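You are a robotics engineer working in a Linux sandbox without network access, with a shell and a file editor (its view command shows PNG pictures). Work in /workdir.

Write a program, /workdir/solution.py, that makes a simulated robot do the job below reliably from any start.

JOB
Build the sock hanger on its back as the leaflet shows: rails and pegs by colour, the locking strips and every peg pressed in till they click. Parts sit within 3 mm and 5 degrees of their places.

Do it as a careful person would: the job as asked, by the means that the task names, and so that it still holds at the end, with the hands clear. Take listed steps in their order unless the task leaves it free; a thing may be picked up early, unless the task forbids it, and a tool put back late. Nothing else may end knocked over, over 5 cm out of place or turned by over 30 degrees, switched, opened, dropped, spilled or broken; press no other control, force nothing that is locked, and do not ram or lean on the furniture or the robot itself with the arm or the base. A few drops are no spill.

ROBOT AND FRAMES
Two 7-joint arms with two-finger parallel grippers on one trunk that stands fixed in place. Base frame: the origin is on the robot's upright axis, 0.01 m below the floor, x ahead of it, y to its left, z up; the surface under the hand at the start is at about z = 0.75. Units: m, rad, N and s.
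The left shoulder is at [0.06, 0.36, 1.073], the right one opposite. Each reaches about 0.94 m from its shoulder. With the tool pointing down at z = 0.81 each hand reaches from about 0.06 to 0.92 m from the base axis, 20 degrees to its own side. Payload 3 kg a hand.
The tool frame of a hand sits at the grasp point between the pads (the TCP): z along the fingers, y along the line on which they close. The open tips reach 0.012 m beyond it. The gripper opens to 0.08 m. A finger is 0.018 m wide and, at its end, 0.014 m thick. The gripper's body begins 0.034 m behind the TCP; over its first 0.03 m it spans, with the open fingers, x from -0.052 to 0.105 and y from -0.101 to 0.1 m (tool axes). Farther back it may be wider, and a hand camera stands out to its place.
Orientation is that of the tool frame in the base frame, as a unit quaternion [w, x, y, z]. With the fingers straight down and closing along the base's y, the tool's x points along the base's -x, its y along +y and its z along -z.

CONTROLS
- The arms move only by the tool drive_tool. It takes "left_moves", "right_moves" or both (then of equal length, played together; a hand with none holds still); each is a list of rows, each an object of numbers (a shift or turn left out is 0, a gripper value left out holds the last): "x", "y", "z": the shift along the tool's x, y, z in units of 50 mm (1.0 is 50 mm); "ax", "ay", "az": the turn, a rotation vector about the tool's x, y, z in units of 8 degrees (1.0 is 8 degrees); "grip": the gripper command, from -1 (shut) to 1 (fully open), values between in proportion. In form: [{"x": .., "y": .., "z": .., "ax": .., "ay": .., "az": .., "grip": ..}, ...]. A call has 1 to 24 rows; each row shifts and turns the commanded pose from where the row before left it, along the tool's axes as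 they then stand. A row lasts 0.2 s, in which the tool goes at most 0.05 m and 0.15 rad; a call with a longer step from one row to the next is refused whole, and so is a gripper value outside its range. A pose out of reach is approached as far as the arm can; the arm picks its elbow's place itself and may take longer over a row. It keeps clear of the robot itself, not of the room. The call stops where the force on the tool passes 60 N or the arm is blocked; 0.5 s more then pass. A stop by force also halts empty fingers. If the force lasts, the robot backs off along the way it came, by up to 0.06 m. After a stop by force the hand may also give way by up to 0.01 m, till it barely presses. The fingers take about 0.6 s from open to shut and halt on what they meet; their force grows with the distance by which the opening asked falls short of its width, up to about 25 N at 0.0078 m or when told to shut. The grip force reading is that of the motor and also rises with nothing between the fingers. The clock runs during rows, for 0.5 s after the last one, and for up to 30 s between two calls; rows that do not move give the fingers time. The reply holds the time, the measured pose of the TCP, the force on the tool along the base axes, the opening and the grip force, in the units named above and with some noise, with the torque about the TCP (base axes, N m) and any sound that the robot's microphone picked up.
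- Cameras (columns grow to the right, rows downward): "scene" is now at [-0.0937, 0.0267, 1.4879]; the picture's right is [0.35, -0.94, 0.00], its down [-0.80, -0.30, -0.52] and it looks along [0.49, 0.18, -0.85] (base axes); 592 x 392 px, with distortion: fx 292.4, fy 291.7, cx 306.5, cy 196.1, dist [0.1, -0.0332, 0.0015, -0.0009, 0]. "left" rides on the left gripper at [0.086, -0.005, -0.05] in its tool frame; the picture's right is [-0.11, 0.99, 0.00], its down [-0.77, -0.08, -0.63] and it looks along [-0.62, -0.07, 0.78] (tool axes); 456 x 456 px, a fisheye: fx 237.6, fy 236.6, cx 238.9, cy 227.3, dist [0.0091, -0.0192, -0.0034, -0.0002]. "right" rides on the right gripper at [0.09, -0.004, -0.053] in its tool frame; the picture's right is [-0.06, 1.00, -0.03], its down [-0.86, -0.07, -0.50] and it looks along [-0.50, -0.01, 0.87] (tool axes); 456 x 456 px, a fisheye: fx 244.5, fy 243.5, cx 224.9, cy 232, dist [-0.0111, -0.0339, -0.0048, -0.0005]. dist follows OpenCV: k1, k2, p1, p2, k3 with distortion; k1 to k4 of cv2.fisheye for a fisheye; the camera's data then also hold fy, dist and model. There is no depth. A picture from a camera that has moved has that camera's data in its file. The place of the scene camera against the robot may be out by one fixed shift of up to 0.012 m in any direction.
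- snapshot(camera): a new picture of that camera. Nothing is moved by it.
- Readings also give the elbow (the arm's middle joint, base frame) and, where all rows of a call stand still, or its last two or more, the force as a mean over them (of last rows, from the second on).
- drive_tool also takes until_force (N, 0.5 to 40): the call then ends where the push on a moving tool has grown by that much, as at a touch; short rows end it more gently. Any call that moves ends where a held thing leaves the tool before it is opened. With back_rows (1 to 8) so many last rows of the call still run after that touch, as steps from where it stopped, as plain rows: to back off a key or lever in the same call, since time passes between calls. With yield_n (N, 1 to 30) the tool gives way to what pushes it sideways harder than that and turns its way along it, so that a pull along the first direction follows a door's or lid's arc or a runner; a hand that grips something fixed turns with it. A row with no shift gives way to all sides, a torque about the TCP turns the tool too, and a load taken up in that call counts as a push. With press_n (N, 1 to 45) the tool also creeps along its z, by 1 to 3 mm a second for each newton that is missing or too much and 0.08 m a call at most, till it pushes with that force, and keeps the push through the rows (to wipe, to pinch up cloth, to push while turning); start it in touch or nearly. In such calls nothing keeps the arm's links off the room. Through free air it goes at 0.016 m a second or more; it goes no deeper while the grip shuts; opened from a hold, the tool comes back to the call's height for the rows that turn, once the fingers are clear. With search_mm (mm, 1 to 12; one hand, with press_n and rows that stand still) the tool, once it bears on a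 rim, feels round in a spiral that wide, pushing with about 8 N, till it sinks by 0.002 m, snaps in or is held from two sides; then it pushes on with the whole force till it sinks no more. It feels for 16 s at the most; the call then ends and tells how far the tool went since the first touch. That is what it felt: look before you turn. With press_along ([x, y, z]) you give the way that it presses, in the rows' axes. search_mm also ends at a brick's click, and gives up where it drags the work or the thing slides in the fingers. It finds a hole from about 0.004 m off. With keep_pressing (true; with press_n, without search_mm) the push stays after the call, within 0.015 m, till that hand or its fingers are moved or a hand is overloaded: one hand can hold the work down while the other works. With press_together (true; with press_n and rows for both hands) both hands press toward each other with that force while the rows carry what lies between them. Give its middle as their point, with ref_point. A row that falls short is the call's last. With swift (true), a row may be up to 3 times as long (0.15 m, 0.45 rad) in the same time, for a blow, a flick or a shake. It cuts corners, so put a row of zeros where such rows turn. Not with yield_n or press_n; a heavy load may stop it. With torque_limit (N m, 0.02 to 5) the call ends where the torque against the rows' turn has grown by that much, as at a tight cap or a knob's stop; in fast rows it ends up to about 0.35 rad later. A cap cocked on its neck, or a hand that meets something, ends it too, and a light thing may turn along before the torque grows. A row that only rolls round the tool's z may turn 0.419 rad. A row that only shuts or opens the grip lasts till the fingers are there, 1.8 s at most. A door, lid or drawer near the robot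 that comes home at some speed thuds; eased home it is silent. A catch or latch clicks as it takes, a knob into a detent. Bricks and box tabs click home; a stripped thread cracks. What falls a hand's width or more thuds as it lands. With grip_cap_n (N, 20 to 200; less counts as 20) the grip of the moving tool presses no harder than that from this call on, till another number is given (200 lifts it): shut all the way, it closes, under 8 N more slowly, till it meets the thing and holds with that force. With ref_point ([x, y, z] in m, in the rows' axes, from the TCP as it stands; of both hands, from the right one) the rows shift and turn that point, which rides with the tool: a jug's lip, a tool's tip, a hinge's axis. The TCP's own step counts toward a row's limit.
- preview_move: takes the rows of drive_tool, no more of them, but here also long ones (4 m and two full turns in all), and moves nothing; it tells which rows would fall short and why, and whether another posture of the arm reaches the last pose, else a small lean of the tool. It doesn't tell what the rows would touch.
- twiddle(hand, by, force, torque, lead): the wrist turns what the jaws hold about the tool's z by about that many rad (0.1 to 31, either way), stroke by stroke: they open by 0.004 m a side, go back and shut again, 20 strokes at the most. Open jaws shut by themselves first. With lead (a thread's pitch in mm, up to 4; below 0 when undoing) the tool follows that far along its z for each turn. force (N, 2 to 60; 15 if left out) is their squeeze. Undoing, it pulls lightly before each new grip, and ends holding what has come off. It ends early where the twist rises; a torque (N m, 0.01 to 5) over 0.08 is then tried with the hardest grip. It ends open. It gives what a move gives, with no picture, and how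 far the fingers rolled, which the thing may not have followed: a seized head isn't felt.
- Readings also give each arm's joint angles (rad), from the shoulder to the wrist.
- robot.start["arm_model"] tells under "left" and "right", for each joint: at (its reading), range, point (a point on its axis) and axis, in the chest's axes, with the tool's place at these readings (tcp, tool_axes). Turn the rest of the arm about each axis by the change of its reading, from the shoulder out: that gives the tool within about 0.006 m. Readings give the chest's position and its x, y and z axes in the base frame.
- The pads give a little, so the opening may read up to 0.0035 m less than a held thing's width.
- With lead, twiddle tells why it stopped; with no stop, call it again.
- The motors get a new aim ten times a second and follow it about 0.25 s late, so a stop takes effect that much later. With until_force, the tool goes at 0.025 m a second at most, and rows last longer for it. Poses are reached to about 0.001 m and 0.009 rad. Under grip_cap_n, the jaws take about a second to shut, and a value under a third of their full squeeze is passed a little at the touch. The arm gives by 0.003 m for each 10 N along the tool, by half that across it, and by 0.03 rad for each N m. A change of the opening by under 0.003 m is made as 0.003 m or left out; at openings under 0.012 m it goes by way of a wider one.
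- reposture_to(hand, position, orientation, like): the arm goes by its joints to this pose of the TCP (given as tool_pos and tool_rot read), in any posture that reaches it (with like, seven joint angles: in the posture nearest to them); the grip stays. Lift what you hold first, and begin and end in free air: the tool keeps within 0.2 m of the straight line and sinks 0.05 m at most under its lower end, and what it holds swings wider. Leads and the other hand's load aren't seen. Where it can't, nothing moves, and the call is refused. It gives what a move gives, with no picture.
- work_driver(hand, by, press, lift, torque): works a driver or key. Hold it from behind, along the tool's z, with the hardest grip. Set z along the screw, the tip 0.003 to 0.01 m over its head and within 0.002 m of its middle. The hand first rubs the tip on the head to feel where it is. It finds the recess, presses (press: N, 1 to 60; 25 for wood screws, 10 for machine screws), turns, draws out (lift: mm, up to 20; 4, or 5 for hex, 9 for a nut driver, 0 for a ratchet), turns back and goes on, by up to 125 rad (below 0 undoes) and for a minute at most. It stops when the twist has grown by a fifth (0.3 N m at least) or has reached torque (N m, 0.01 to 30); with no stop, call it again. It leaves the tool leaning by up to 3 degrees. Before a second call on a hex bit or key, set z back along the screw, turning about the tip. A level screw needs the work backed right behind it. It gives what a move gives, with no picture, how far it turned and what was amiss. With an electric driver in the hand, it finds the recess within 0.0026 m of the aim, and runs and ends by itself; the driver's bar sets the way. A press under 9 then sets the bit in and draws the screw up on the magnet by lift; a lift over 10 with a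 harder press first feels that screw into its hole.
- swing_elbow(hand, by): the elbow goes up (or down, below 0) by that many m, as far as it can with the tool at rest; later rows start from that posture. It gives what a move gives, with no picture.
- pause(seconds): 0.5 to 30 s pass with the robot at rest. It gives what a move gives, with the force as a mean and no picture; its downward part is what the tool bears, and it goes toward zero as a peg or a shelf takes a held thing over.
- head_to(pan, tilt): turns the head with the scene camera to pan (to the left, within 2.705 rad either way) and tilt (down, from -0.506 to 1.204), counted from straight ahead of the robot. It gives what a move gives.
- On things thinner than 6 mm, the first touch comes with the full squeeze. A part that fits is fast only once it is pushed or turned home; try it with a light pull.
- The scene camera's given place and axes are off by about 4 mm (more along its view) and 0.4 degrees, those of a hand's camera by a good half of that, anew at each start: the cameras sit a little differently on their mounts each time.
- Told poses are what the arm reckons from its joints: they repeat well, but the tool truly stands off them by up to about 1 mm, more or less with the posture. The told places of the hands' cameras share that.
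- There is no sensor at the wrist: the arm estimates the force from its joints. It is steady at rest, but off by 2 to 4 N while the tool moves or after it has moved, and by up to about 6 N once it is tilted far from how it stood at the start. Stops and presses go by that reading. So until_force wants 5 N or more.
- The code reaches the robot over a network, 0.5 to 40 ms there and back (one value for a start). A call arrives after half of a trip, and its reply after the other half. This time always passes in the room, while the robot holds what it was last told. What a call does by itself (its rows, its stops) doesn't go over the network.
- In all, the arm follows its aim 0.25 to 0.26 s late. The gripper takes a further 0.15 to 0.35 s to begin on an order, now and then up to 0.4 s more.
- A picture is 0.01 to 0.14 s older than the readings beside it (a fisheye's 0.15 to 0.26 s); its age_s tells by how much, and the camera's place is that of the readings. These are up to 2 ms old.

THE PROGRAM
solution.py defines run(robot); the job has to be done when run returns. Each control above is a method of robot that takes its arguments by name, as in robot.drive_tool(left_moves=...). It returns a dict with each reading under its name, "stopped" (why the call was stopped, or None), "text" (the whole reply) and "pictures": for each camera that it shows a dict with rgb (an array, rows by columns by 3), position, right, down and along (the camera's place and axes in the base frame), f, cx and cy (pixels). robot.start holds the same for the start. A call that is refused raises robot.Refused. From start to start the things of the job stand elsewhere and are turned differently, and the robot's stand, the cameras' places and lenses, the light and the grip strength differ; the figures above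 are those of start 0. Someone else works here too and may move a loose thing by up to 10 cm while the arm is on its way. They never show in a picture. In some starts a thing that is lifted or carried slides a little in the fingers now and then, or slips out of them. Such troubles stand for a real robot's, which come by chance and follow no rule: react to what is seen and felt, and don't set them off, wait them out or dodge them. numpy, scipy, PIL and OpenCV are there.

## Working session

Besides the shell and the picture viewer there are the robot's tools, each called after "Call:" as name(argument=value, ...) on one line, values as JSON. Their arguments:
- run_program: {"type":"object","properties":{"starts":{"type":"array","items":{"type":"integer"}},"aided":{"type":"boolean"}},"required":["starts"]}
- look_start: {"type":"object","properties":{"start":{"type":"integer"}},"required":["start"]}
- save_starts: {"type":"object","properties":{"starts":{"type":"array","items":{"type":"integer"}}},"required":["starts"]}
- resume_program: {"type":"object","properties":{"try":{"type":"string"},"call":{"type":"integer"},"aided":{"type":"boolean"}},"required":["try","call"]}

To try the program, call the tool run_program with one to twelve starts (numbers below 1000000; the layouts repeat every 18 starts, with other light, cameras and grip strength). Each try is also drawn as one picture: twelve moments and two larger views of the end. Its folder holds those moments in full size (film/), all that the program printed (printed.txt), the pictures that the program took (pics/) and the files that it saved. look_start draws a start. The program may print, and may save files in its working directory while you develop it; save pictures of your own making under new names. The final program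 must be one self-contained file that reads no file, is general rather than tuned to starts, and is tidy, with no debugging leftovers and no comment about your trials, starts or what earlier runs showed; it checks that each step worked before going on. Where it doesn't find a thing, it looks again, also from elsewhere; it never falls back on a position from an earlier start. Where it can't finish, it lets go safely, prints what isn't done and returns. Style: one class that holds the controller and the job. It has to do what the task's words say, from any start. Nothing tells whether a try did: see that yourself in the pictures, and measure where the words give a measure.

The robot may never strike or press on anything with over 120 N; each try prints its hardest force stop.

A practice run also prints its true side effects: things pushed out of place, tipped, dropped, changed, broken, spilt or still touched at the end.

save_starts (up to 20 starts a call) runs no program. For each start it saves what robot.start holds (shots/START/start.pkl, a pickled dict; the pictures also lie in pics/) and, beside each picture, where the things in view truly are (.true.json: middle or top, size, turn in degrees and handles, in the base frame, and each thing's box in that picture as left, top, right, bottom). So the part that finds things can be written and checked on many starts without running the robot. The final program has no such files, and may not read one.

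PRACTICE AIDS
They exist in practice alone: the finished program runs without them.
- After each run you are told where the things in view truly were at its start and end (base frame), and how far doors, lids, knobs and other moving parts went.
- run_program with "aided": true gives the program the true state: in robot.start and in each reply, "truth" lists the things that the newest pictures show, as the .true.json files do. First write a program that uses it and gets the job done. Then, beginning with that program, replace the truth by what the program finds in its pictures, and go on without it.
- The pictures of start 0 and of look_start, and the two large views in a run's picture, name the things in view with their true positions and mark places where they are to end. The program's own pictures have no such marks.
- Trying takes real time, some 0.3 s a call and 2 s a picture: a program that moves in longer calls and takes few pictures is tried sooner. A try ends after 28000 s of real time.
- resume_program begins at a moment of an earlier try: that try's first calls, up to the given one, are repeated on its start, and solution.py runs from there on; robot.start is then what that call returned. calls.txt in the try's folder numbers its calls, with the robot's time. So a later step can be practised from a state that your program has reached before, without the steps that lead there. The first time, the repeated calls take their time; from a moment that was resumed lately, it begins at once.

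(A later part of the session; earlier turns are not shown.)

```bash
cd /workdir && cat src/d_job.py | sed -n 1,480p
```

```text
# ---------------------------------------------------------------- the job

def grips(tips, offsets=(0,), pitch=0, roll=0, yaws=(0, 180)):
    """A choice of grips, in mm and degrees. `tips` maps the fingertips' height over the underside to a cost."""
    return Record(tips=tips, offsets=offsets, pitches=range(-pitch, pitch + 1, 4),
                  rolls=range(-roll, roll + 1, 6), yaws=np.array(yaws) * DEG)


GRIPS = {
    "rail": grips({3: 0, 5.5: 0.3}, range(-75, 76, 15), 12, 12),
    "strip": grips({3: 0}, range(-100, 101, 20), 12, 12),
    "peg": grips({34: 0, 41: 1.5, 48: 4}, pitch=16),
}
GRIPS_TO_PASS_ON = {  # these leave room for the other hand
    "rail": grips({3: 0}, (-30, -45, -60), roll=12),
    "strip": grips({4: 0}, (-20, -40, -60, -80), roll=12),
    "peg": grips({2.5: 0}, (-16,), yaws=(0,)),
}
GRIPS_TO_FETCH = {**GRIPS, "peg": grips({2.5: 0, 5: 1}, (-16, 0, 12, 24), 36, 12,
                                        [end + skew for end in (0, 180) for skew in (0, 20, -20, 40, -40)])}
RESTS = {"rail": (0, 128, -128), "strip": (0, 45, -45)}  # where a bar can lie across the frame, in mm
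ENTRY = {"rail": FRAME_TOP - SLOT_FLOOR, "strip": STUD_HEIGHT, "peg": STEM}  # how deep a part goes in
CALIBRATION_VIEWS = ((0.21, 0, 0, -8), (0.13, 0, -75, 20), (0.11, -0.08, 0, 0),  # height, aside, yaw and pitch
                     (0.11, 0.08, 0, 0), (0.13, 0, 75, 20), (0.08, 0, 20, -12))
ON_TABLE = spread(4, 4, 1, 0.2, 0.2, 2)
ROUGHLY = spread(8, 8, 1, 0.2, 0.2, 3), (12, 8, 5, 3, 2)
UPRIGHT = [(0, 0)], spread(0.2, 0.2, 0.1, 0.1, 0.1, 15), (3, 2, 2)  # a peg's leans to try, its play, search radii
LEANING = ([(0, 0), (0, 8), (0, -8), (0, 16), (0, -16), (11, 0), (-11, 0)],
           spread(0.5, 0.5, 0.5, 5, 5, 8), (8, 5, 3, 2, 2))
WIGGLE = np.array([(1, 1, 0), (1, -1, 0), (1, 0, 1), (1, 0, -1),
                   (-1, 0, -1), (-1, 0, 1), (-1, -1, 0), (-1, 1, 0), (0, 0, 0)])
NUDGES = [shift(x * MM / 2, y * MM) @ turn(y=-x / 92)  # half shift, half swing: they move a peg's tip by x and y mm
          for x, y in ((0, 0), (0, 0), (1.6, 0), (-1.6, 0), (3.2, 0), (-3.2, 0), (0, 1.4), (0, -1.4),
                       (2, 1.4), (-2, -1.4), (2, -1.4), (-2, 1.4), (4.8, 0), (-4.8, 0))]
SAG = 28 * MM  # how far a part can slide down in the fingers and still be held
DOWN = 2.7 * MM  # how near its full depth a part is felt when it is in
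LOOK_HEIGHT = 50 * MM
LIGHT_PUSH, FIRM_PUSH = 14, 49
MOST_GIVE = 60 * MM  # more than the arm yields under a firm push
GRIP_FORCE, PAD_GIVE = 36, 0.4 * MM
ASLANT, ASKEW = 3 * DEG, 25 * DEG  # the lean that is too much in a hole, and in the hand
AWKWARD, BLOCKED = 9, 60  # the costs beyond which a grip is worth a detour, and isn't tried


class Stuck(Exception):
    """The job can't go on."""


class HangerBuilder:
    def __init__(self, robot):
        self.robot = robot
        self.reading = robot.start
        self.hand = None  # the hand at work; the other one is parked
        self.load = self.hold = None  # the part in that hand, and its pose there
        self.mounts = dict.fromkeys((*HANDS, "scene"), np.eye(4))
        self.scale, self.table = 1.0, 0.745
        self.height_errors = {}  # by how much each calibrated arm reckons its hand too high
        self.frame, self.block = thing_of("frame", "white"), thing_of("block", "wood")
        self.leaflet, self.tin = thing_of("leaflet", "white"), thing_of("tin", "blue")
        self.rails = [thing_of("rail", colour) for colour in COLOURS]
        self.strips = [thing_of("strip", "orange", number) for number in (1, 2)]
        self.things = [self.frame, self.block, self.leaflet, self.tin, *self.rails, *self.strips]
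        self.steps, self.stands = [], []  # the seats step by step, and the holes of the block
        self.clicked = False

    # ------------------------------------------------------------ what is where

    def group(self, base):
        return [base] + [thing for thing in self.things if thing.base is base]

    def others(self, *but):
        return [thing for thing in self.things if thing.pose is not None and thing not in but]

    def size(self, thing):
        return 1.0 if thing in (self.leaflet, self.tin) else self.scale

    def solids(self, *but):
        return [(thing.pose, thing.shape.boxes * self.size(thing)) for thing in self.others(*but)]

    def obstacles(self, *but):
        return np.concatenate([np.zeros((0, 3))] + [carry(thing.pose, thing.shape.skin * self.size(thing))
                                                    for thing in self.others(*but)])

    def room(self, pose, gap, points):
        """How far each box of the hand is from the points and from the table."""
        boxes = hand_boxes(gap)
        return np.minimum(box_distance(points, pose, boxes), (boxes * pose[2, :3]).min(1).sum(1) + pose[2, 3] - self.table)

    def note_pose(self, thing, pose):
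        for rider in self.group(thing)[1:]:
            rider.pose = pose @ inv(thing.pose) @ rider.pose
        thing.pose = pose

    def note_seat(self, part, seat, pose):
        part.seat, part.base, part.pose = seat, seat and seat.base, pose

    def seat_in(self, holder, kind, colour, x, y, z, yaw=0.0):
        return Record(name=f"{holder.name} {x} {y}", holder=holder, kind=kind, colour=colour,
                      base=self.block if holder is self.block else self.frame,
                      place=level(*np.array([x, y, z]) * self.scale, yaw))

    def free(self, seats):
        return [seat for seat in seats if all(thing.seat is not seat for thing in self.things)]

    def free_holes(self):
        return self.free(sum(self.steps[2:], self.stands))

    # ------------------------------------------------------------ moving

    def read(self, name):
        return self.reading[f"{self.hand}_{name}"]

    def pose(self):
        pose = shift(*self.read("tool_pos"))
        pose[:3, :3] = Rotation.from_quat(np.roll(self.read("tool_rot"), -1)).as_matrix()
        return raised(pose @ TOOL_TO_HAND, -self.height_errors.get(self.hand, 0))

    def drive(self, way=(), gap=None, stride=45 * MM, still=0, **options):
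        """Moves the hand through the poses. Returns why it was stopped, or None."""
        poses = [self.pose()]
        for pose in way:
            poses += straight(poses[-1], pose, stride)
        tools = [pose @ TOOL_TO_HAND for pose in poses]
        rows = [dict(zip(ROW_KEYS, (untwist(inv(a) @ b) / ROW_UNITS).tolist())) for a, b in zip(tools, tools[1:])]
        rows += [{} for _ in range(still if rows else max(still, 1))]
        if gap is not None:
            rows[0]["grip"] = float(np.clip(2 * gap / FULLY_OPEN - 1, -1, 1))
        for first in range(0, len(rows), 24):
            self.reading = self.robot.drive_tool(**{f"{self.hand}_moves": rows[first:first + 24]}, **options)
            self.clicked |= any(sound in str(self.reading.get("heard")) for sound in ("snap", "click"))
            if self.reading["stopped"]:
                break
        if self.load:
            self.load.pose = self.pose() @ self.hold
        return self.reading["stopped"]

    def lifted_clear(self, pose, points, gap):
        """The pose, raised till the hand and its load are well clear of the points."""
        points = points[norm(points[:, :2] - pose[:2, 3], axis=1) < 0.27]
        while True:
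            pose = within_reach(self.hand, pose)
            room = self.room(pose, gap, points).min()
            if self.load:
                boxes = self.load.shape.boxes * self.scale + np.array(box(8 * MM, 8 * MM, -SAG, 0.1))
                room = min(room, box_distance(points, pose @ self.hold, boxes).min())
            if room > 12 * MM:
                return pose
            pose = raised(pose, 5 * MM)

    def glide(self, goal, gap=None):
        """Goes to the goal as low as the things on the way allow. Tells whether the joints had the travel."""
        points, goal = self.obstacles(self.load), within_reach(self.hand, goal)
        way = [self.lifted_clear(pose, points, max(gap or 0, self.read("finger_gap")))
               for pose in sweep(self.hand, self.pose(), goal)]
        heights = np.array([max(pose[2, 3], 0 if self.load else self.table + 0.11) for pose in way])
        heights = np.maximum.reduce([heights, np.r_[heights[1:], 0], np.r_[0, heights[:-1]]])
        heights = np.minimum(np.maximum.accumulate(heights), np.maximum.accumulate(heights[::-1])[::-1])
        way = [within_reach(self.hand, at_height(pose, z)) for pose, z in zip(way, heights)]
        stopped = self.drive(way + run_in(goal), gap, still=2)
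        if stopped and "left the tool" not in stopped:
            raise Stuck(f"the {self.hand} arm was stopped on its way")
        return "at its end" not in self.reading["text"]

    def travel(self, goal, gap=None):
        """Goes to the goal, by way of a better posture where a joint runs out of travel."""
        if not self.glide(goal, gap):
            self.unwind()
            self.glide(goal, gap)

    def square_up(self, pose):
        """Goes to a pose high over the table and brings the elbow back over the arm there."""
        self.glide(pose)
        quaternion = Rotation.from_matrix((pose @ TOOL_TO_HAND)[:3, :3]).as_quat()
        with suppress(self.robot.Refused):
            self.reading = self.robot.reposture_to(
                hand=self.hand, position=pose[:3, 3].tolist(), orientation=np.roll(quaternion, 1).tolist(),
                like=[float(heading(pose)), -0.4, 0.0, 2.5, 0.0, 1.0, 0.0])

    def unwind(self):
        self.square_up(level(*shoulder(self.hand), 10 * DEG * SIDE[self.hand]) @ shift(0.42, 0, -0.01))

    def park(self):
        self.square_up(level(*shoulder(self.hand), 65 * DEG * SIDE[self.hand]) @ shift(0.46, 0, -0.03))

    def use(self, hand):
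        if self.hand not in (None, hand):
            self.park()
        self.hand = hand

    # ------------------------------------------------------------ looking

    def look(self, camera=None):
        camera = camera or self.hand
        picture = self.robot.snapshot(camera=camera)["pictures"][camera]
        pose = raised(camera_pose(picture) @ self.mounts[camera], -self.height_errors.get(camera, 0))
        if camera == "scene":
            return view_of(picture, pose)
        return view_of(picture, pose, self.pose(), self.read("finger_gap"))

    def look_at(self, pose, height=0.15, aside=0.0, yaw=0, pitch=0):
        over = level(*pose[:2, 3], self.table + height, bearing(self.hand, pose) + yaw * DEG)
        self.travel(over @ shift(0.01, aside) @ turn(y=pitch * DEG), None if self.load else FULLY_OPEN)
        return self.look()

    def look_round(self, pose, height, turned):
        return [self.look_at(pose, height, 0, yaw + turned, abs(yaw) / 5) for yaw in (52, 0, -52)]

    def measure(self, thing, views, guess=None, loose=ON_TABLE, radii=(7, 4, 2.5, 2)):
        """Fits a thing, with all that sits in it, near where it is expected. Tells whether it is there."""
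        group = self.group(thing)
        result = fit(group, thing.pose if guess is None else guess, views, self.size(thing), loose,
                     self.solids(*group), radii)
        if thing in (self.frame, self.block):
            result.pose = level(*result.pose[:2, 3], self.table, heading(result.pose))
        seen = (result.share if thing.kind == "peg" else result.support) > 0.4
        if seen:
            self.note_pose(thing, result.pose)
        return seen

    def guesses(self, thing, views):
        """Poses on the table at which the views show the thing's outline."""
        colours = {thing.colour} | {member.colour for member in self.group(thing) if member.kind == "strip"}
        chart = top_map(views, colours, self.table + 0.7 * thing.shape.size[2], self.solids(*self.others(self.load)),
                        COLOURS if thing in (self.frame, self.block) else ())
        before = 0.0 if thing.pose is None else heading(thing.pose)
        poses = [level(x, y, self.table, before + wrap(yaw - before, np.pi)) for score, x, y, yaw
                 in matches(chart, thing.shape.boxes * self.size(thing), 4, thing is self.leaflet) if score > 0.35]
        twins = [other for other in self.others(thing) if (other.kind, other.colour) == (thing.kind, thing.colour)]
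        return [pose for pose in poses if apart(pose, self.frame.pose)[0] < (0.9 if thing is self.tin else 0.72)
                and all(apart(pose, twin.pose)[0] > 28 * MM for twin in twins)]

    def search(self, thing, views):
        """Finds a thing anywhere on the table. The views grow by those that this takes."""
        elsewhere, visits = [0.0, 0.25, 0.5, -0.25], []
        while len(visits) < 8:
            for guess in self.guesses(thing, views)[:2]:
                skin = carry(guess, thing.shape.skin[::5] * self.size(thing))
                near = [view for view in views if apart(view.pose, guess)[0] < 0.4]
                own = [view for place, view in visits if apart(guess, place)[0] < 40 * MM]
                if own or any(in_sight(view, skin).mean() > 0.85 for view in near):
                    choices = [view for view in views if view.hand is not None], own
                    if any(self.measure(thing, some, guess, *ROUGHLY) for some in choices):
                        return
                if not own:
                    views.append(self.look_at(guess))
                    visits.append((guess, views[-1]))
                    break
            else:
                if not elsewhere:
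                    break
                place = shift(y=elsewhere.pop(0) * SIDE[self.hand]) @ self.frame.pose
                views += [self.look_at(place, 0.22), self.look("scene")]
        raise Stuck(f"the {thing.name} is nowhere to be seen")

    # ------------------------------------------------------------ the survey

    def spot_frame(self, view):
        """Finds the frame before its size and the table's height are known."""
        chart = top_map([view], ["white"], self.table + FRAME_TOP / 2)
        (_, x, y, yaw), size = max((matches(chart, self.frame.shape.boxes * k, 1)[0], k)
                                   for k in (0.88, 0.94, 1.0, 1.06, 1.12))
        result = fit([self.frame], level(x, y, self.table, yaw), [view], size, spread(8, 8, 0.1, 0.3, 0.3, 3),
                     radii=(10, 7, 4, 2, 2), camera_loose=np.r_[np.full(6, 1e-6), 0.1])
        if result.support > 0.5:
            self.frame.pose, self.scale = result.pose, result.scale
        return result.support > 0.5

    def find_frame(self):
        pan, head_tilt = self.reading["head pan, tilt"]
        for turned in (0.0, 0.35, -0.35):
            if turned:
                self.reading = self.robot.head_to(pan=pan + turned, tilt=head_tilt)
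            if self.spot_frame(self.look("scene")):
                return
        raise Stuck("the frame is nowhere to be seen")

    def calibrate(self):
        """Fits the hand camera's mount, the kit's scale and the table's height to views of the frame."""
        camera_loose = np.r_[spread(1.6, 1.6, 3, 0.25, 0.25, 0.25), 0.06]
        for needed in (0.72, 0.6, 0.5):
            views = [self.look_at(self.frame.pose, *where) for where in CALIBRATION_VIEWS]
            for _ in filter(self.spot_frame, views):
                result = fit([self.frame], self.frame.pose, views, self.scale, spread(8, 8, 20, 0.2, 0.2, 3),
                             radii=(14, 10, 6, 3, 2, 2), camera_loose=camera_loose)
                if result.support > needed:
                    self.table = self.table if self.height_errors else result.pose[2, 3]
                    self.height_errors[self.hand] = error = result.pose[2, 3] - self.table
                    self.frame.pose = raised(result.pose, -error)
                    self.scale, self.mounts[self.hand] = result.scale, result.mount
                    for view in views:
                        view.pose = raised(view.pose @ result.mount, -error)
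                    return views
        raise Stuck("the frame can't be measured")

    def colour_at(self, points, views, solids=()):
        votes = [np.mean(np.concatenate([[0], *(sample(mask(view, colour), project(view, points))
                                                [in_sight(view, points, solids)] for view in views)]))
                 for colour in COLOURS]
        return COLOURS[np.argmax(votes)] if max(votes) > 0.3 else None

    def find_seats(self, views):
        """Lists the leaflet's steps. The marks on the frame's spine tell which rail goes where."""
        marks = [self.colour_at(carry(self.frame.pose, box_tops([box(4 * MM, 8 * MM, 0, 6 * MM, y=y)]) * self.scale),
                                views) for y in SLOT_Y]
        if set(marks) != set(COLOURS):
            raise Stuck("the colour marks on the frame can't be read")
        self.steps = [
            [self.seat_in(self.frame, "rail", colour, 0, y, SLOT_FLOOR) for colour, y in zip(marks, SLOT_Y)],
            [self.seat_in(self.frame, "strip", "orange", x, 0, FRAME_TOP, np.pi / 2) for x in (BEAM_X, -BEAM_X)],
            *([self.seat_in(rail, "peg", rail.colour, x, 0, RAIL[2] - STEM) for x in HOLE_X] for rail in self.rails)]

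    def standing_fit(self, colour, seat, views, solids, posture=UPRIGHT, yaws=range(0, 180, 30)):
        """The best fit of a peg that stands in the seat."""
        peg, (leans, loose, radii) = thing_of("peg", colour), posture
        guesses = [seat.holder.pose @ seat.place @ turn(z=yaw * DEG) @ turn(x * DEG, y * DEG)
                   for yaw, (x, y) in product(yaws, leans)]
        best = max((fit([peg], guess, views, self.scale, loose, solids, radii) for guess in guesses),
                   key=lambda result: result.share - tilt(result.pose))
        return Record(**vars(best), shape=peg.shape, seat=seat)

    def pegs_in_block(self, views):
        solids = [(self.block.pose @ stand.place, SHAPES["peg"].boxes * self.scale) for stand in self.stands]
        for i, stand in enumerate(self.stands):
            around = solids[:i] + solids[i + 1:] + self.solids()
            colour = self.colour_at(carry(solids[i][0], [(0, 0, z * MM) for z in range(42, 63, 4)]), views, around)
            if colour:
                peg = thing_of("peg", colour, i + 1)
                self.note_seat(peg, stand, self.standing_fit(colour, stand, views, around).pose)
                yield peg

    def find_pegs(self, views):
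        self.stands = [self.seat_in(self.block, "peg", None, x, y, BLOCK[2] - STEM) for x, y in BLOCK_HOLES]
        for turned in (0, 20, -20):
            self.search(self.block, views)
            views = self.look_round(self.block.pose, 0.17, turned)
            pegs = list(self.pegs_in_block(views)) if self.measure(self.block, views) else []
            if sorted(peg.colour for peg in pegs) == sorted(COLOURS * len(HOLE_X)):
                self.things += pegs
                return
        raise Stuck("the pegs can't be made out")

    def survey(self):
        for hand in HANDS:
            self.use(hand)
        self.park()
        self.find_frame()
        overview = self.look("scene")
        self.find_pegs([overview, *self.calibrate()])
        self.tin.pose = next(iter(self.guesses(self.tin, [overview])), None)
        self.use("left")
        views = [self.look("scene"), *self.calibrate()]
        self.find_seats(views[1:])
        views += [self.look_at(shift(0.03, aside) @ self.frame.pose, 0.19) for aside in (0.26, 0.48)]
        for thing in (self.leaflet, *self.rails, *self.strips):
            self.search(thing, views)

    # ------------------------------------------------------------ choosing a grip

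    def strain(self, hand, pose, gap, points):
        """A cost that grows as a pose gets hard to reach or comes close to other things."""
        reach = min(reach_margin(hand, pose), reach_margin(hand, raised(pose, 45 * MM)))
        if reach < 3 * MM:
            return np.inf
        room = self.room(pose, gap, points)
        shortfall = 1 - np.array([reach / (25 * MM), room[:4].min() / (14 * MM), room[4:].min() / (4 * MM)])
        return np.maximum(shortfall, 0) ** 3 @ (3, 8, 5) + 0.1 * abs(wrap(heading(pose) - bearing(hand, pose)))

    def best_grip(self, part, seat=None, source=None, choices=GRIPS, ignoring=()):
        """The easiest way to take the part and, if a seat is given, to set it in there with the same hand."""
        choice, width = choices[part.kind], self.width(part)
        source = part.pose if source is None else source
        target = seat.holder.pose @ seat.place if seat else source
        points, highest = self.obstacles(part, *ignoring), (part.shape.size[2] - 4 * MM) * self.scale
        here, there = (points[norm(points - pose[:3, 3], axis=1) < 0.24] for pose in (source, target))
        best = Record(cost=np.inf)
        for hand, tip, offset, pitch in sorted(product(HANDS, choice.tips, choice.offsets, choice.pitches),
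                                               key=lambda option: abs(option[2]) / 30 + abs(option[3]) / 8):
            cost = abs(offset) / 30 + abs(pitch) / 8 + 0.3 * (hand != self.hand) + choice.tips[tip]
            if cost > best.cost:
                continue
            grip = shift(offset * MM, 0, (tip * self.scale + 12 + min(abs(pitch) / 8, 3)) * MM) @ turn(y=pitch * DEG)
            extra, end = min((self.strain(hand, target @ turn(z=end) @ grip, width + 8 * MM, there) if seat else 0, end)
                             for end in (0, np.pi))
            for yaw, roll, play in product(choice.yaws, choice.rolls, (18, 11, 6)):
                skew = abs(np.tan(yaw))
                total = cost + extra + abs(roll) / 4 + 3 * skew + 8 / play - 8 / 18
                gap = width + (play + 26 * skew) * MM
                rise = (gap / 2 + 10 * MM) * abs(roll) * DEG
                if total < best.cost and tip * MM * self.scale + rise < highest:
                    grasp = turn(z=yaw) @ raised(grip, rise) @ turn(x=roll * DEG)
                    total += self.strain(hand, source @ grasp, gap, here)
                    if total < best.cost:
                        best = Record(cost=total, seat=seat, hand=hand, grasp=grasp, gap=gap, turned=turn(z=end - yaw))
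        return best

    def direct_plan(self, part, seats, source=None):
        return cheapest(self.best_grip(part, seat, source) for seat in seats)

    def plan_for(self, part, seats):
        """The next move of a part. A peg may have to be stood where the other hand can take it over."""
        plans = [self.direct_plan(part, seats)]
        if part.kind == "peg" and plans[0].cost > AWKWARD:
            for stand in self.free_holes():
                plans.append(self.best_grip(part, stand))
                if plans[-1].cost < plans[0].cost:
                    plans[-1].cost += (self.direct_plan(part, seats, stand.holder.pose @ stand.place).cost
                                       + 2 + 3 * (stand.colour not in (None, part.colour)))
        return cheapest(plans)

    def onward_plan(self, seats):
        """The easiest of the seats for the part as it is held now."""
        points, gap = self.obstacles(self.load), self.width(self.load) + 8 * MM
        return cheapest(
            Record(cost=self.strain(self.hand, seat.holder.pose @ seat.place @ turned @ inv(self.hold), gap, points),
                   seat=seat, turned=turned) for seat, turned in product(seats, (np.eye(4), HALF_TURN)))

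    # ------------------------------------------------------------ handling a part

    def width(self, part):
        return part.shape.size[1] * self.scale

    def holding(self):
        return self.read("finger_gap") > 2.5 * MM and self.read("grasp_force") > 8

    def dropped(self):
        return self.load is not None and not self.holding()

    def upright(self, peg):
        hole = peg.seat.holder.pose @ peg.seat.place
        return level(*hole[:3, 3], heading(peg.pose))

    def stance(self, peg, views, least):
        """The pose of a peg in its hole. It counts as upright unless it plainly leans by more than `least`."""
        yaw = heading(peg.pose) - heading(peg.seat.holder.pose @ peg.seat.place)
        seen = self.standing_fit(peg.colour, peg.seat, views, self.solids(peg), LEANING, [yaw / DEG])
        return seen.pose if seen.share > 0.42 and tilt(seen.pose) > least else self.upright(peg)

    def take(self, part, plan):
        """Grips the part and lifts it. Tells whether it is in the hand."""
        if plan.cost > BLOCKED:
            raise Stuck(f"neither hand can get at the {part.name}")
        expected = part.pose
        self.use(plan.hand)
        self.travel(part.pose @ plan.grasp @ shift(z=LOOK_HEIGHT), plan.gap)
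        views = [self.look()]
        if self.measure(part.base or part, views):
            if part.seat:
                part.pose = self.stance(part, views, 2 * ASLANT)
            if not close(part.pose, expected, 6 * MM, 5 * DEG):
                return False
            grasp = part.pose @ plan.grasp
            self.drive(run_in(grasp @ shift(z=38 * MM)))
            if self.close_on(part, grasp, plan.gap):
                seat, self.load, part.base, part.seat = part.seat, part, None, None
                return self.draw_out(part, seat)
        elif part.base:
            self.search(part.base, [self.look_at(part.pose)])
            return False
        self.find_again(part)
        if part.seat and norm((part.pose - expected)[:2, 3]) < 6 * MM and abs(part.pose[:3, 0] @ expected[:3, 0]) > 0.9:
            part.pose = part.pose @ turn(z=np.pi / 2)  # the peg is in its place, so it stands crosswise
        return False

    def draw_out(self, part, seat):
        """Lifts the held part. Tells whether it came free: a peg that takes the frame along is put back and righted."""
        seated = self.pose()
        self.lift(17 * MM)
        if not (seat and seat.holder in self.rails and self.holding()) or self.measure(self.frame, [self.look()]):
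            return True
        self.touch(seated)
        self.note_seat(part, seat, part.pose)
        self.let_go(self.width(part) + 8 * MM)
        views = self.look_round(part.pose, 0.13, 0)
        if self.measure(self.frame, views, None, *ROUGHLY):
            self.straighten(part, self.stance(part, views, 0))
        return False

    def close_on(self, part, grasp, gap):
```

```bash
cd /workdir && cat src/d_job.py | sed -n 480,960p
```

```text
    def close_on(self, part, grasp, gap):
        """Goes in to the grasp and shuts the fingers. Backs out again unless they meet the part.

        The width that they meet settles on which face a fallen part lies, except on a peg's tapered flanks.
        """
        self.drive([grasp], until_force=12)
        if apart(self.pose(), grasp)[0] < 4 * MM:
            self.drive(gap=0.0, grip_cap_n=GRIP_FORCE)
            faces = [part.shape] + [shape for shape in LYING[part.kind] if shape.righted and part.shape.righted]
            misfits = [abs(self.read("finger_gap") + PAD_GIVE - shape.size[1] * self.scale) for shape in faces]
            fitting, tapered = min(misfits) < 2 * MM, part.shape is LYING["peg"][1]
            if self.holding() and (fitting or tapered):
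                part.shape = part.shape if tapered else faces[np.argmin(misfits)]
                self.hold = squared(inv(self.pose()) @ part.pose, part.shape.size[2] * self.scale)
                return True
        self.let_go(gap)
        return False

    def let_go(self, gap, back=50 * MM):
        self.load = None
        self.drive(gap=gap)
        self.drive([self.pose() @ shift(z=back)], stride=20 * MM, still=2)

    def seen_in_hand(self, part, view):
        """The held part's pose. A long slide between the pads counts only where it is plain to see.

        A peg is seen edge on, so only its place across the pads is taken from its edges.
        """
        def fitted(guess, play):
            return fit([part], guess, [view], self.scale, spread(play, 0.7, play, 0.4, play, 1), (), (10, 6, 3, 2, 2))

        if part.kind == "peg":
            snug = fitted(part.pose, 0.1)
            return snug.pose if snug.share > 0.5 else part.pose
        snug, slid = fitted(part.pose, 0.7), fitted(part.pose, 5)
        if slid.support < 0.4:
            slid = max((fitted(self.pose() @ turn(y=pitch * DEG) @ self.hold @ shift(x * MM), 6)
                        for x, pitch in product(range(-96, 97, 12), (0, 8, -8, 16, -16))), key=merit)
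        return slid.pose if merit(slid) > merit(snug) + 0.15 else snug.pose

    def home(self, plan):
        """The hand's pose with its load in the seat."""
        return plan.seat.holder.pose @ plan.seat.place @ plan.turned @ inv(self.hold)

    def line_up(self, part, plan, aside=0.0):
        """Brings the held part over its seat and measures both in one view, which it returns."""
        holder, base = plan.seat.holder, plan.seat.base
        for _ in range(2):
            self.travel(raised(self.home(plan), LOOK_HEIGHT) @ shift(y=aside))
            if not self.holding():
                return None
            view, expected = self.look(), base.pose
            part.pose = self.seen_in_hand(part, view)
            self.hold = inv(self.pose()) @ part.pose
            if not self.measure(base, [view]):
                self.search(base, [self.look_at(base.pose, 0.2)])
            elif apart(base.pose, expected)[0] < 6 * MM:
                break
        if holder is not base:
            self.measure(holder, [view], loose=spread(0.5, 0.5, 0.02, 0.01, 0.01, 0.3), radii=(3, 2))
        return view

    def touch(self, home):
        """Lowers the hand till it meets something. Returns how high over home that is."""
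        if not self.dropped():
            self.drive([raised(home, -SAG)], until_force=7)
        return self.pose()[2, 3] - home[2, 3]

    def push_in(self, home, snap=(0, 0)):
        """Pushes straight down, then takes the push off. Returns how high over home the hand stayed.

        The push is firm only where it is resisted between the two heights of `snap`. The arm
        gives way sideways under load, so every step also steers it back over the seat.
        """
        aim, limit = self.pose(), LIGHT_PUSH
        for _ in range(30):
            height, push = self.pose()[2, 3] - home[2, 3], self.read("wrist_force")[2]
            if snap[0] < height < snap[1] and push > 7:
                limit = FIRM_PUSH
            if self.clicked or push > limit or height < -SAG or self.dropped():
                break
            goal = raised(home, height - 2.5 * MM)
            aim = goal @ inv(self.pose()) @ aim
            if self.drive([goal], still=1) or apart(aim, self.pose())[0] > MOST_GIVE:
                aim = self.pose()
        self.drive([self.pose() @ inv(aim) @ self.pose()], stride=6 * MM)
        return height

    def press(self, home, snap=(0, 0)):
        self.travel(raised(home, STEM + SAG), None if self.load else 0.0)
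        self.touch(home)
        return self.push_in(home, snap)

    def lift(self, by):
        self.drive([raised(self.pose(), by)], stride=6 * MM)

    def seat_peg(self, peg, plan, firm, misses):
        """Puts the peg's stem into the hole. Tells whether it went in.

        Where the tip shows out of place or has missed the hole, it is first set down beside the
        hole. That tells how far the peg has slid in the fingers; the rest is a swing.
        """
        view, rim = self.line_up(peg, plan, 25 * MM), STEM * self.scale
        if self.holding() and (misses % 3 == 1 or abs(peg_swing(view, peg.colour, self.hold, self.scale)) > 7 * DEG):
            self.hold = self.hold @ shift(z=rim - self.press(self.home(plan) @ shift(y=6 * MM * self.scale)))
            swing = peg_swing(view, peg.colour, self.hold, self.scale)
            if abs(swing) > (6 if misses else 10) * DEG:
                self.hold = turn(y=swing) @ self.hold
            self.lift(STEM)
        if tilt(self.hold) > ASKEW or not self.holding():
            return False
        home, snap = self.home(plan) @ NUDGES[misses], (-SAG if firm else 1.5 * MM, rim - 0.9 * MM)
        height = self.press(home, snap)
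        for x in (0.9 * MM, -0.9 * MM):
            if DOWN < height < snap[1] and not self.clicked:  # jammed in the mouth of the hole
                self.drive([raised(home, height + 2 * MM) @ shift(x)])
                height = self.push_in(home @ shift(x), snap)
        if abs(height) < DOWN:
            self.hold = inv(raised(home, height)) @ self.home(plan) @ self.hold
        return abs(height) < DOWN

    def seat_bar(self, bar, plan):
        """Lays a rail or a strip into its seat, wiggling it if it catches. Tells whether it went in."""
        self.line_up(bar, plan)
        home = self.home(plan)
        if self.holding():
            self.travel(raised(home, ENTRY[bar.kind] + SAG))
        for size in (2.5, 3.5, None):
            low = self.touch(home) < 4 * MM
            if not self.holding():
                break
            if low and (self.clicked or tilt(self.seen_in_hand(bar, self.look())) < 1.5 * DEG):
                return self.push_in(home) < DOWN
            if size:
                self.drive([bar.pose @ level(x * MM, y * MM, 0, 0.6 * yaw * DEG) @ inv(self.hold)
                            for x, y, yaw in size * WIGGLE], stride=3 * MM,
                           press_n=10, press_along=(-(home @ TOOL_TO_HAND)[2, :3]).tolist())
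        return False

    def leave(self, part, plan):
        """Lets go of the part in its seat and draws the hand back."""
        self.note_seat(part, plan.seat, plan.seat.holder.pose @ plan.seat.place @ plan.turned)
        self.let_go(self.width(part) + 8 * MM)

    def press_home(self, strip):
        """Presses on the strip with the shut fingertips. Tells whether it clicked."""
        points = self.obstacles(strip)
        for x in (0, STUD_Y, -STUD_Y):
            tops = [strip.pose @ level(x * self.scale, 0, STRIP[2] * self.scale + 12 * MM, yaw * DEG)
                    for yaw in range(0, 360, 45)]
            plan = cheapest(Record(cost=self.strain(hand, top, 0.0, points) + (hand != self.hand), hand=hand, top=top)
                            for hand, top in product(HANDS, tops))
            if not self.clicked and plan.cost < AWKWARD:
                self.use(plan.hand)
                self.press(plan.top, (-SAG, 5 * MM))
                self.lift(SAG)
        return self.clicked

    def straighten(self, peg, leaning):
        """Grips a peg as it leans in its hole and presses it upright, firmly if it has yet to click."""
        upright, peg.pose = self.upright(peg), leaning
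        plan = self.best_grip(peg)
        if plan.cost < BLOCKED:
            self.use(plan.hand)
            self.travel(leaning @ plan.grasp @ shift(z=LOOK_HEIGHT), plan.gap)
            self.clicked = False
            if self.close_on(peg, leaning @ plan.grasp, plan.gap):
                self.push_in(upright @ plan.grasp, (0, 0) if peg.done else (-SAG, STEM))
                self.let_go(plan.gap)
            peg.done |= self.clicked
        peg.pose = upright

    def check_row(self, seats):
        """Looks at a finished row of pegs from the side, and straightens those that lean."""
        for turned in (0, 10, -10):
            views = self.look_round(seats[0].holder.pose, 0.13, turned)
            if self.measure(self.frame, views):
                stances = [(peg, self.stance(peg, views, ASLANT)) for peg in self.things if peg.seat in seats]
                leaning = [(peg, pose) for peg, pose in stances if tilt(pose) > ASLANT]
                for peg, pose in leaning:
                    self.straighten(peg, pose)
                if not leaning:
                    return

    def lies_flush(self, rail):
        views, place = [self.look()], inv(self.frame.pose) @ rail.pose
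        seen = self.measure(self.frame, views) and self.measure(rail, views, loose=spread(2, 1, 4, 1, 3, 1))
        return seen and close(self.frame.pose @ place, rail.pose, 2.5 * MM, 2 * DEG)

    # ------------------------------------------------------------ a part that has fallen

    def lying_fits(self, part, views, within):
        """Fits of a part that lies on any face, on the table or across other things, near where it was lost."""
        solids = self.solids(part)
        copies = [Record(**{**vars(view), "masks": {}}) for view in (*views, self.look("scene"))]
        for view, other in product(copies, self.others(part)):
            if other.colour == part.colour or other is self.leaflet:
                blank_out(view, part.colour, carry(other.pose, other.shape.hull * self.size(other)))
        outline = np.array([box(part.shape.size.max() / 2, 8 * MM, 0, 0)]) * self.scale
        near = np.hypot(MAP_X[:, None] - part.pose[0, 3], MAP_Y - part.pose[1, 3]) < within + outline.max()
        found = sorted((*matches(top_map(copies, [part.colour], z, solids) * near, outline, 1)[0], z)
                       for z in self.table + np.arange(8, 45, 9) * MM)
        ends = (0, np.pi) if part.kind == "peg" else (0,)
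        for (_, x, y, yaw, z), shape, end in product(found[-2:], LYING[part.kind], ends):
            lying = [Record(**{**vars(part), "shape": shape})]
            starts = [(level(x, y, self.table, yaw + end), spread(6, 6, 0.7, 0.3, 0.3, 8))]
            starts += [(level(x, y, z, yaw + end) @ turn(y=slope * DEG) @ shift(z=-shape.size[2] / 2),
                        spread(6, 6, 6, play, play, 8)) for slope, play in ((0, 0.3), (0, 6), (9, 6), (-9, 6))]
            for guess, loose in starts:
                result = fit(lying, guess, views, self.scale, loose, solids, (12, 8, 5, 3, 2, 2))
                heights = carry(result.pose, np.outer((-0.5, 0.5), (shape.size[0], 0, 0)))[:, 2] - self.table
                propped = heights.min() > -4 * MM and heights.max() > 5 * MM and tilt(result.pose) < 40 * DEG
                if propped or guess is starts[0][0]:
                    yield Record(**vars(result), shape=shape, seat=None)

    def find_again(self, part):
        """Looks for a part that isn't where it should be, and for what it may have shifted."""
        self.load = part.base = part.seat = None
        place = part.pose
        holes = [hole for hole in self.free_holes() if part.kind == "peg"
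                 and norm((hole.holder.pose @ hole.place - place)[:2, 3]) < 30 * MM]
        for turned, within in ((0, 0.15), (0, 0.15), (25, 0.3), (-25, 0.3), (0, 0.5), (25, 0.5)):
            views = self.look_round(place, 0.13 if part.kind == "peg" else 0.16, turned)
            for other in self.others(part, self.leaflet, self.tin):
                if not other.base and apart(other.pose, place)[0] < 0.2 and not self.measure(other, views):
                    any(self.measure(other, views, guess, *ROUGHLY) for guess in self.guesses(other, views))
            best = max([*self.lying_fits(part, views, within),
                        *(self.standing_fit(part.colour, hole, views, self.solids(part)) for hole in holes)],
                       key=lambda result: merit(result) - min(tilt(result.pose), 0.1), default=None)
            if best and merit(best) > 0.8 and norm((best.pose - place)[:2, 3]) < 60 * MM:
                part.shape = best.shape
                self.note_seat(part, best.seat, best.pose)
                return
            place = best.pose if best else place
        raise Stuck(f"the {part.name} is nowhere to be seen")

    def free_places(self, part):
        """Where the part can lie: on the stretch of table that the kit takes up, or across the frame."""
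        x, y = (self.frame.pose - self.block.pose)[:2, 3]
        stretch, half = level(*self.frame.pose[:3, 3], np.arctan2(y, x)), part.shape.size.max() * self.scale / 2
        places = [stretch @ level(x * MM, y * MM, 0, yaw * DEG)
                  for x, y, yaw in product(range(-330, 451, 30), range(-140, 141, 70), range(0, 360, 45))
                  if abs(y) * MM + half * abs(np.sin(yaw * DEG)) < 0.17]
        if part.kind != "peg":
            places += [self.frame.pose @ level(0, 0, FRAME_TOP * self.scale, yaw + np.pi / 2 * (part.kind == "strip"))
                       @ shift(y=y * MM * self.scale) for y, yaw in product(RESTS[part.kind], (0, np.pi))]
        points, needed = self.obstacles(part), np.array([box(half + 15 * MM, 22 * MM, 2 * MM, 0.3)])
        return [place for place in places if box_distance(points, place, needed)[0] > 0]

    def set_down(self, part):
        """Lays the held part where it is easy to take up. A peg may be let go at a slant, with one end on the table."""
        leans = [np.eye(4)]
        if part.shape is SHAPES["peg"]:
            leans = [shift(-30 * MM * way) @ turn(y=35 * DEG * way) for way in (1, -1)]
        elif part.kind == "peg":
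            leans += [shift(z=11 * MM) @ turn(y=slope * DEG) for slope in (18, -18)]
        points, gap = self.obstacles(part), self.width(part) + 18 * MM
        plans = []
        for place, lean in product(self.free_places(part), leans):
            home, near = place @ lean @ inv(self.hold), points[norm(points - place[:3, 3], axis=1) < 0.24]
            again = sum(min(self.strain(hand, place @ shift(z=15 * MM), gap, near), AWKWARD / 2) for hand in HANDS)
            plans.append(Record(cost=self.strain(self.hand, home, gap, near) + again + 3 * tilt(lean), home=home))
        plan = cheapest(plans)
        if plan.cost > 2 * AWKWARD:
            raise Stuck(f"there is no room to lay the {part.name} down")
        self.travel(raised(plan.home, SAG))
        self.touch(plan.home)
        self.let_go(gap)

    def present(self, part):
        """Holds the part up between the arms. Returns the other hand's grasp on the face that comes next."""
        giving = inv(part.shape.righted.side) @ part.shape.side @ inv(self.hold)
        if part.kind == "peg":
            taking = level(0, 0, 41 * MM * self.scale + 12 * MM, np.pi * (giving[0, 2] < -0.5))
        else:
            taking = level(carry(giving, (82 * MM, 0, 0))[0], 0, 15 * MM, np.pi * (giving[0, 0] > 0))
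        meeting, side = shift(0.45, 0, self.table + 0.2), SIDE[self.hand]
        meeting[:3, :3] = Rotation.align_vectors([(0, side, 1), (0, -side, 1)],
                                                 [giving[:3, 2], taking[:3, 2]])[0].as_matrix()
        self.travel(meeting @ giving)
        return self.pose() @ inv(giving) @ taking

    def hand_over(self, part):
        """Passes a part that lay on a wrong face to the other hand, a quarter turn nearer to upright.

        Where a bar doesn't show that hand its top, the opposite face is offered instead.
        """
        giver, taker = sorted(HANDS, key=lambda hand: hand != self.hand)
        hold, wide, passed = self.hold, self.width(part) + 20 * MM, False
        sides = [part.shape] + [shape for shape in LYING[part.kind]
                                if shape is not part.shape and shape.righted is part.shape.righted and part.kind != "peg"]
        for lying in sides:
            part.shape = lying
            grasp = self.present(part)
            if not self.holding():
                break
            part.shape, part.pose = lying.righted, part.pose @ inv(lying.side) @ lying.righted.side
            self.hand, self.load, gap = taker, None, self.width(part) + 16 * MM
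            self.travel(grasp @ shift(z=0.12), gap)
            if len(sides) == 1 or fit([part], part.pose, [self.look()], self.scale, spread(4, 4, 3, 2, 2, 3)).marked > 0.1:
                passed = self.close_on(part, grasp, gap)
            if passed:
                self.hand = giver
                self.let_go(wide, 0.12)
            self.unwind()
            self.use(taker if passed else giver)
            self.load = part
            if passed:
                break
            self.hold, part.shape = hold, lying
        self.unwind()
        return passed

    def make_room(self, part):
        """Stands the loose pegs elsewhere that keep the hands from a fallen peg. Tells whether any did."""
        loose = [peg for peg in self.things if peg.seat and not peg.done]
        plan, moved = self.best_grip(part, choices=GRIPS_TO_FETCH, ignoring=loose), False

        def in_way(pose):
            points = carry(pose, SHAPES["peg"].hull * self.scale)
            return plan.cost < BLOCKED and self.room(part.pose @ plan.grasp, plan.gap, points).min() < 4 * MM

        for peg in loose:
            holes = [hole for hole in self.free_holes()
                     if hole.colour not in (peg.colour, part.colour) and not in_way(hole.holder.pose @ hole.place)]
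            if in_way(peg.pose) and self.direct_plan(peg, holes).cost < BLOCKED:
                self.install(peg, holes)
                moved = True
        return moved

    def retrieve(self, part, seats):
        """Takes up a part that lies on a wrong face. Returns a plan once it is held the right way up."""
        plan = self.best_grip(part, choices=GRIPS_TO_PASS_ON)
        passing = plan.cost < AWKWARD
        if not passing:
            plan = self.best_grip(part, choices=GRIPS_TO_FETCH)
        if (part.kind == "peg" and plan.cost > AWKWARD and self.make_room(part)) or not self.take(part, plan):
            return None
        while passing and part.shape.righted:
            passing = self.holding() and self.hand_over(part)
        if passing:
            for some in (seats, self.free_holes() if part.kind == "peg" else seats):
                plan = self.onward_plan(some)
                if plan.cost < AWKWARD:
                    return plan
        if self.holding():
            self.set_down(part)
        self.find_again(part)
        return None

    # ------------------------------------------------------------ the steps

    def pick_up(self, part, seats):
        """Returns the plan for the part if it got into a hand, else None."""
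        if part.shape.righted:
            return self.retrieve(part, seats)
        plan = self.plan_for(part, seats)
        return plan if self.take(part, plan) else None

    def install(self, part, seats):
        """Puts a part into one of the seats. Where a peg doesn't click in its own rail, the next seat is tried."""
        untried, firm = list(seats), False
        for _ in range(30):
            if part.done:
                return
            if not self.load:
                plan = self.pick_up(part, untried)
                if plan is None:
                    continue
                misses, first_hold = 0, self.hold
            firm |= untried == [plan.seat]
            self.clicked = False
            inside = self.holding() and (self.seat_peg(part, plan, firm, misses) if part.kind == "peg"
                                         else self.seat_bar(part, plan))
            misses = 0 if inside else misses + 1
            if self.clicked or (inside and part.kind != "peg"):
                self.leave(part, plan)
                part.done = self.lies_flush(part) if part.kind == "rail" else self.clicked or self.press_home(part)
                if not part.done:
                    self.find_again(part)
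            elif not self.holding():
                self.find_again(part)
            elif inside and plan.seat in seats and plan.seat.colour != part.colour:
                self.leave(part, plan)
                return
            elif inside:
                rest = [seat for seat in untried if seat is not plan.seat] or list(seats)
                onward = self.onward_plan(rest)
                if onward.cost > AWKWARD / 3 or apart(inv(self.hold), inv(first_hold))[0] > 5 * MM:
                    self.leave(part, plan)
                    untried = rest
                elif self.draw_out(part, plan.seat):
                    untried, plan = rest, onward
            elif self.draw_out(part, plan.seat):
                if misses == (len(NUDGES) if part.kind == "peg" else 3) or tilt(self.hold) > ASKEW:
                    self.set_down(part)
                    self.find_again(part)
        if not part.done:
            raise Stuck(f"the {part.name} won't go home")

    def next_part(self, step):
        """The part of this step that is easiest to put in, and the seats that it may take."""
        choices = [(part, [seat for seat in self.free(step) if (seat.kind, seat.colour) == (part.kind, part.colour)])
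                   for part in self.things if not part.done]
        return min((choice for choice in choices if choice[1]), key=lambda choice: self.direct_plan(*choice).cost)

    def withdraw(self):
        """Lays down what is still held and takes both hands clear of the work."""
        if self.load and self.holding():
            with suppress(Stuck, self.robot.Refused):
                self.set_down(self.load)
        for self.hand in sorted(HANDS, key=lambda hand: hand != self.hand):
            with suppress(Stuck, self.robot.Refused):
                if self.load:
                    self.touch(at_height(self.pose(), self.table + SAG))
                    self.let_go(self.read("finger_gap") + 8 * MM)
                if self.pose()[2, 3] < self.table + 0.25:
                    self.park()

    def build(self):
        try:
            self.survey()
            for step in self.steps:
                for guest in [peg for peg in self.things if peg.seat in step]:
                    self.install(guest, self.free(self.stands))
                while self.free(step):
                    self.install(*self.next_part(step))
                if step[0].kind == "peg":
                    self.check_row(step)
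            print("The sock hanger is built.")
        except (Stuck, self.robot.Refused) as trouble:
            missing = [f"{seat.colour} {seat.kind}" for step in self.steps for seat in step
                       if not any(part.done and part.seat is seat for part in self.things)]
            print(f"Stopped: {trouble}. Not put in: {', '.join(missing) or 'all parts'}.")
        self.withdraw()


def cheapest(plans):
    return min(plans, key=lambda plan: plan.cost, default=Record(cost=np.inf))


def run(robot):
    HangerBuilder(robot).build()
```

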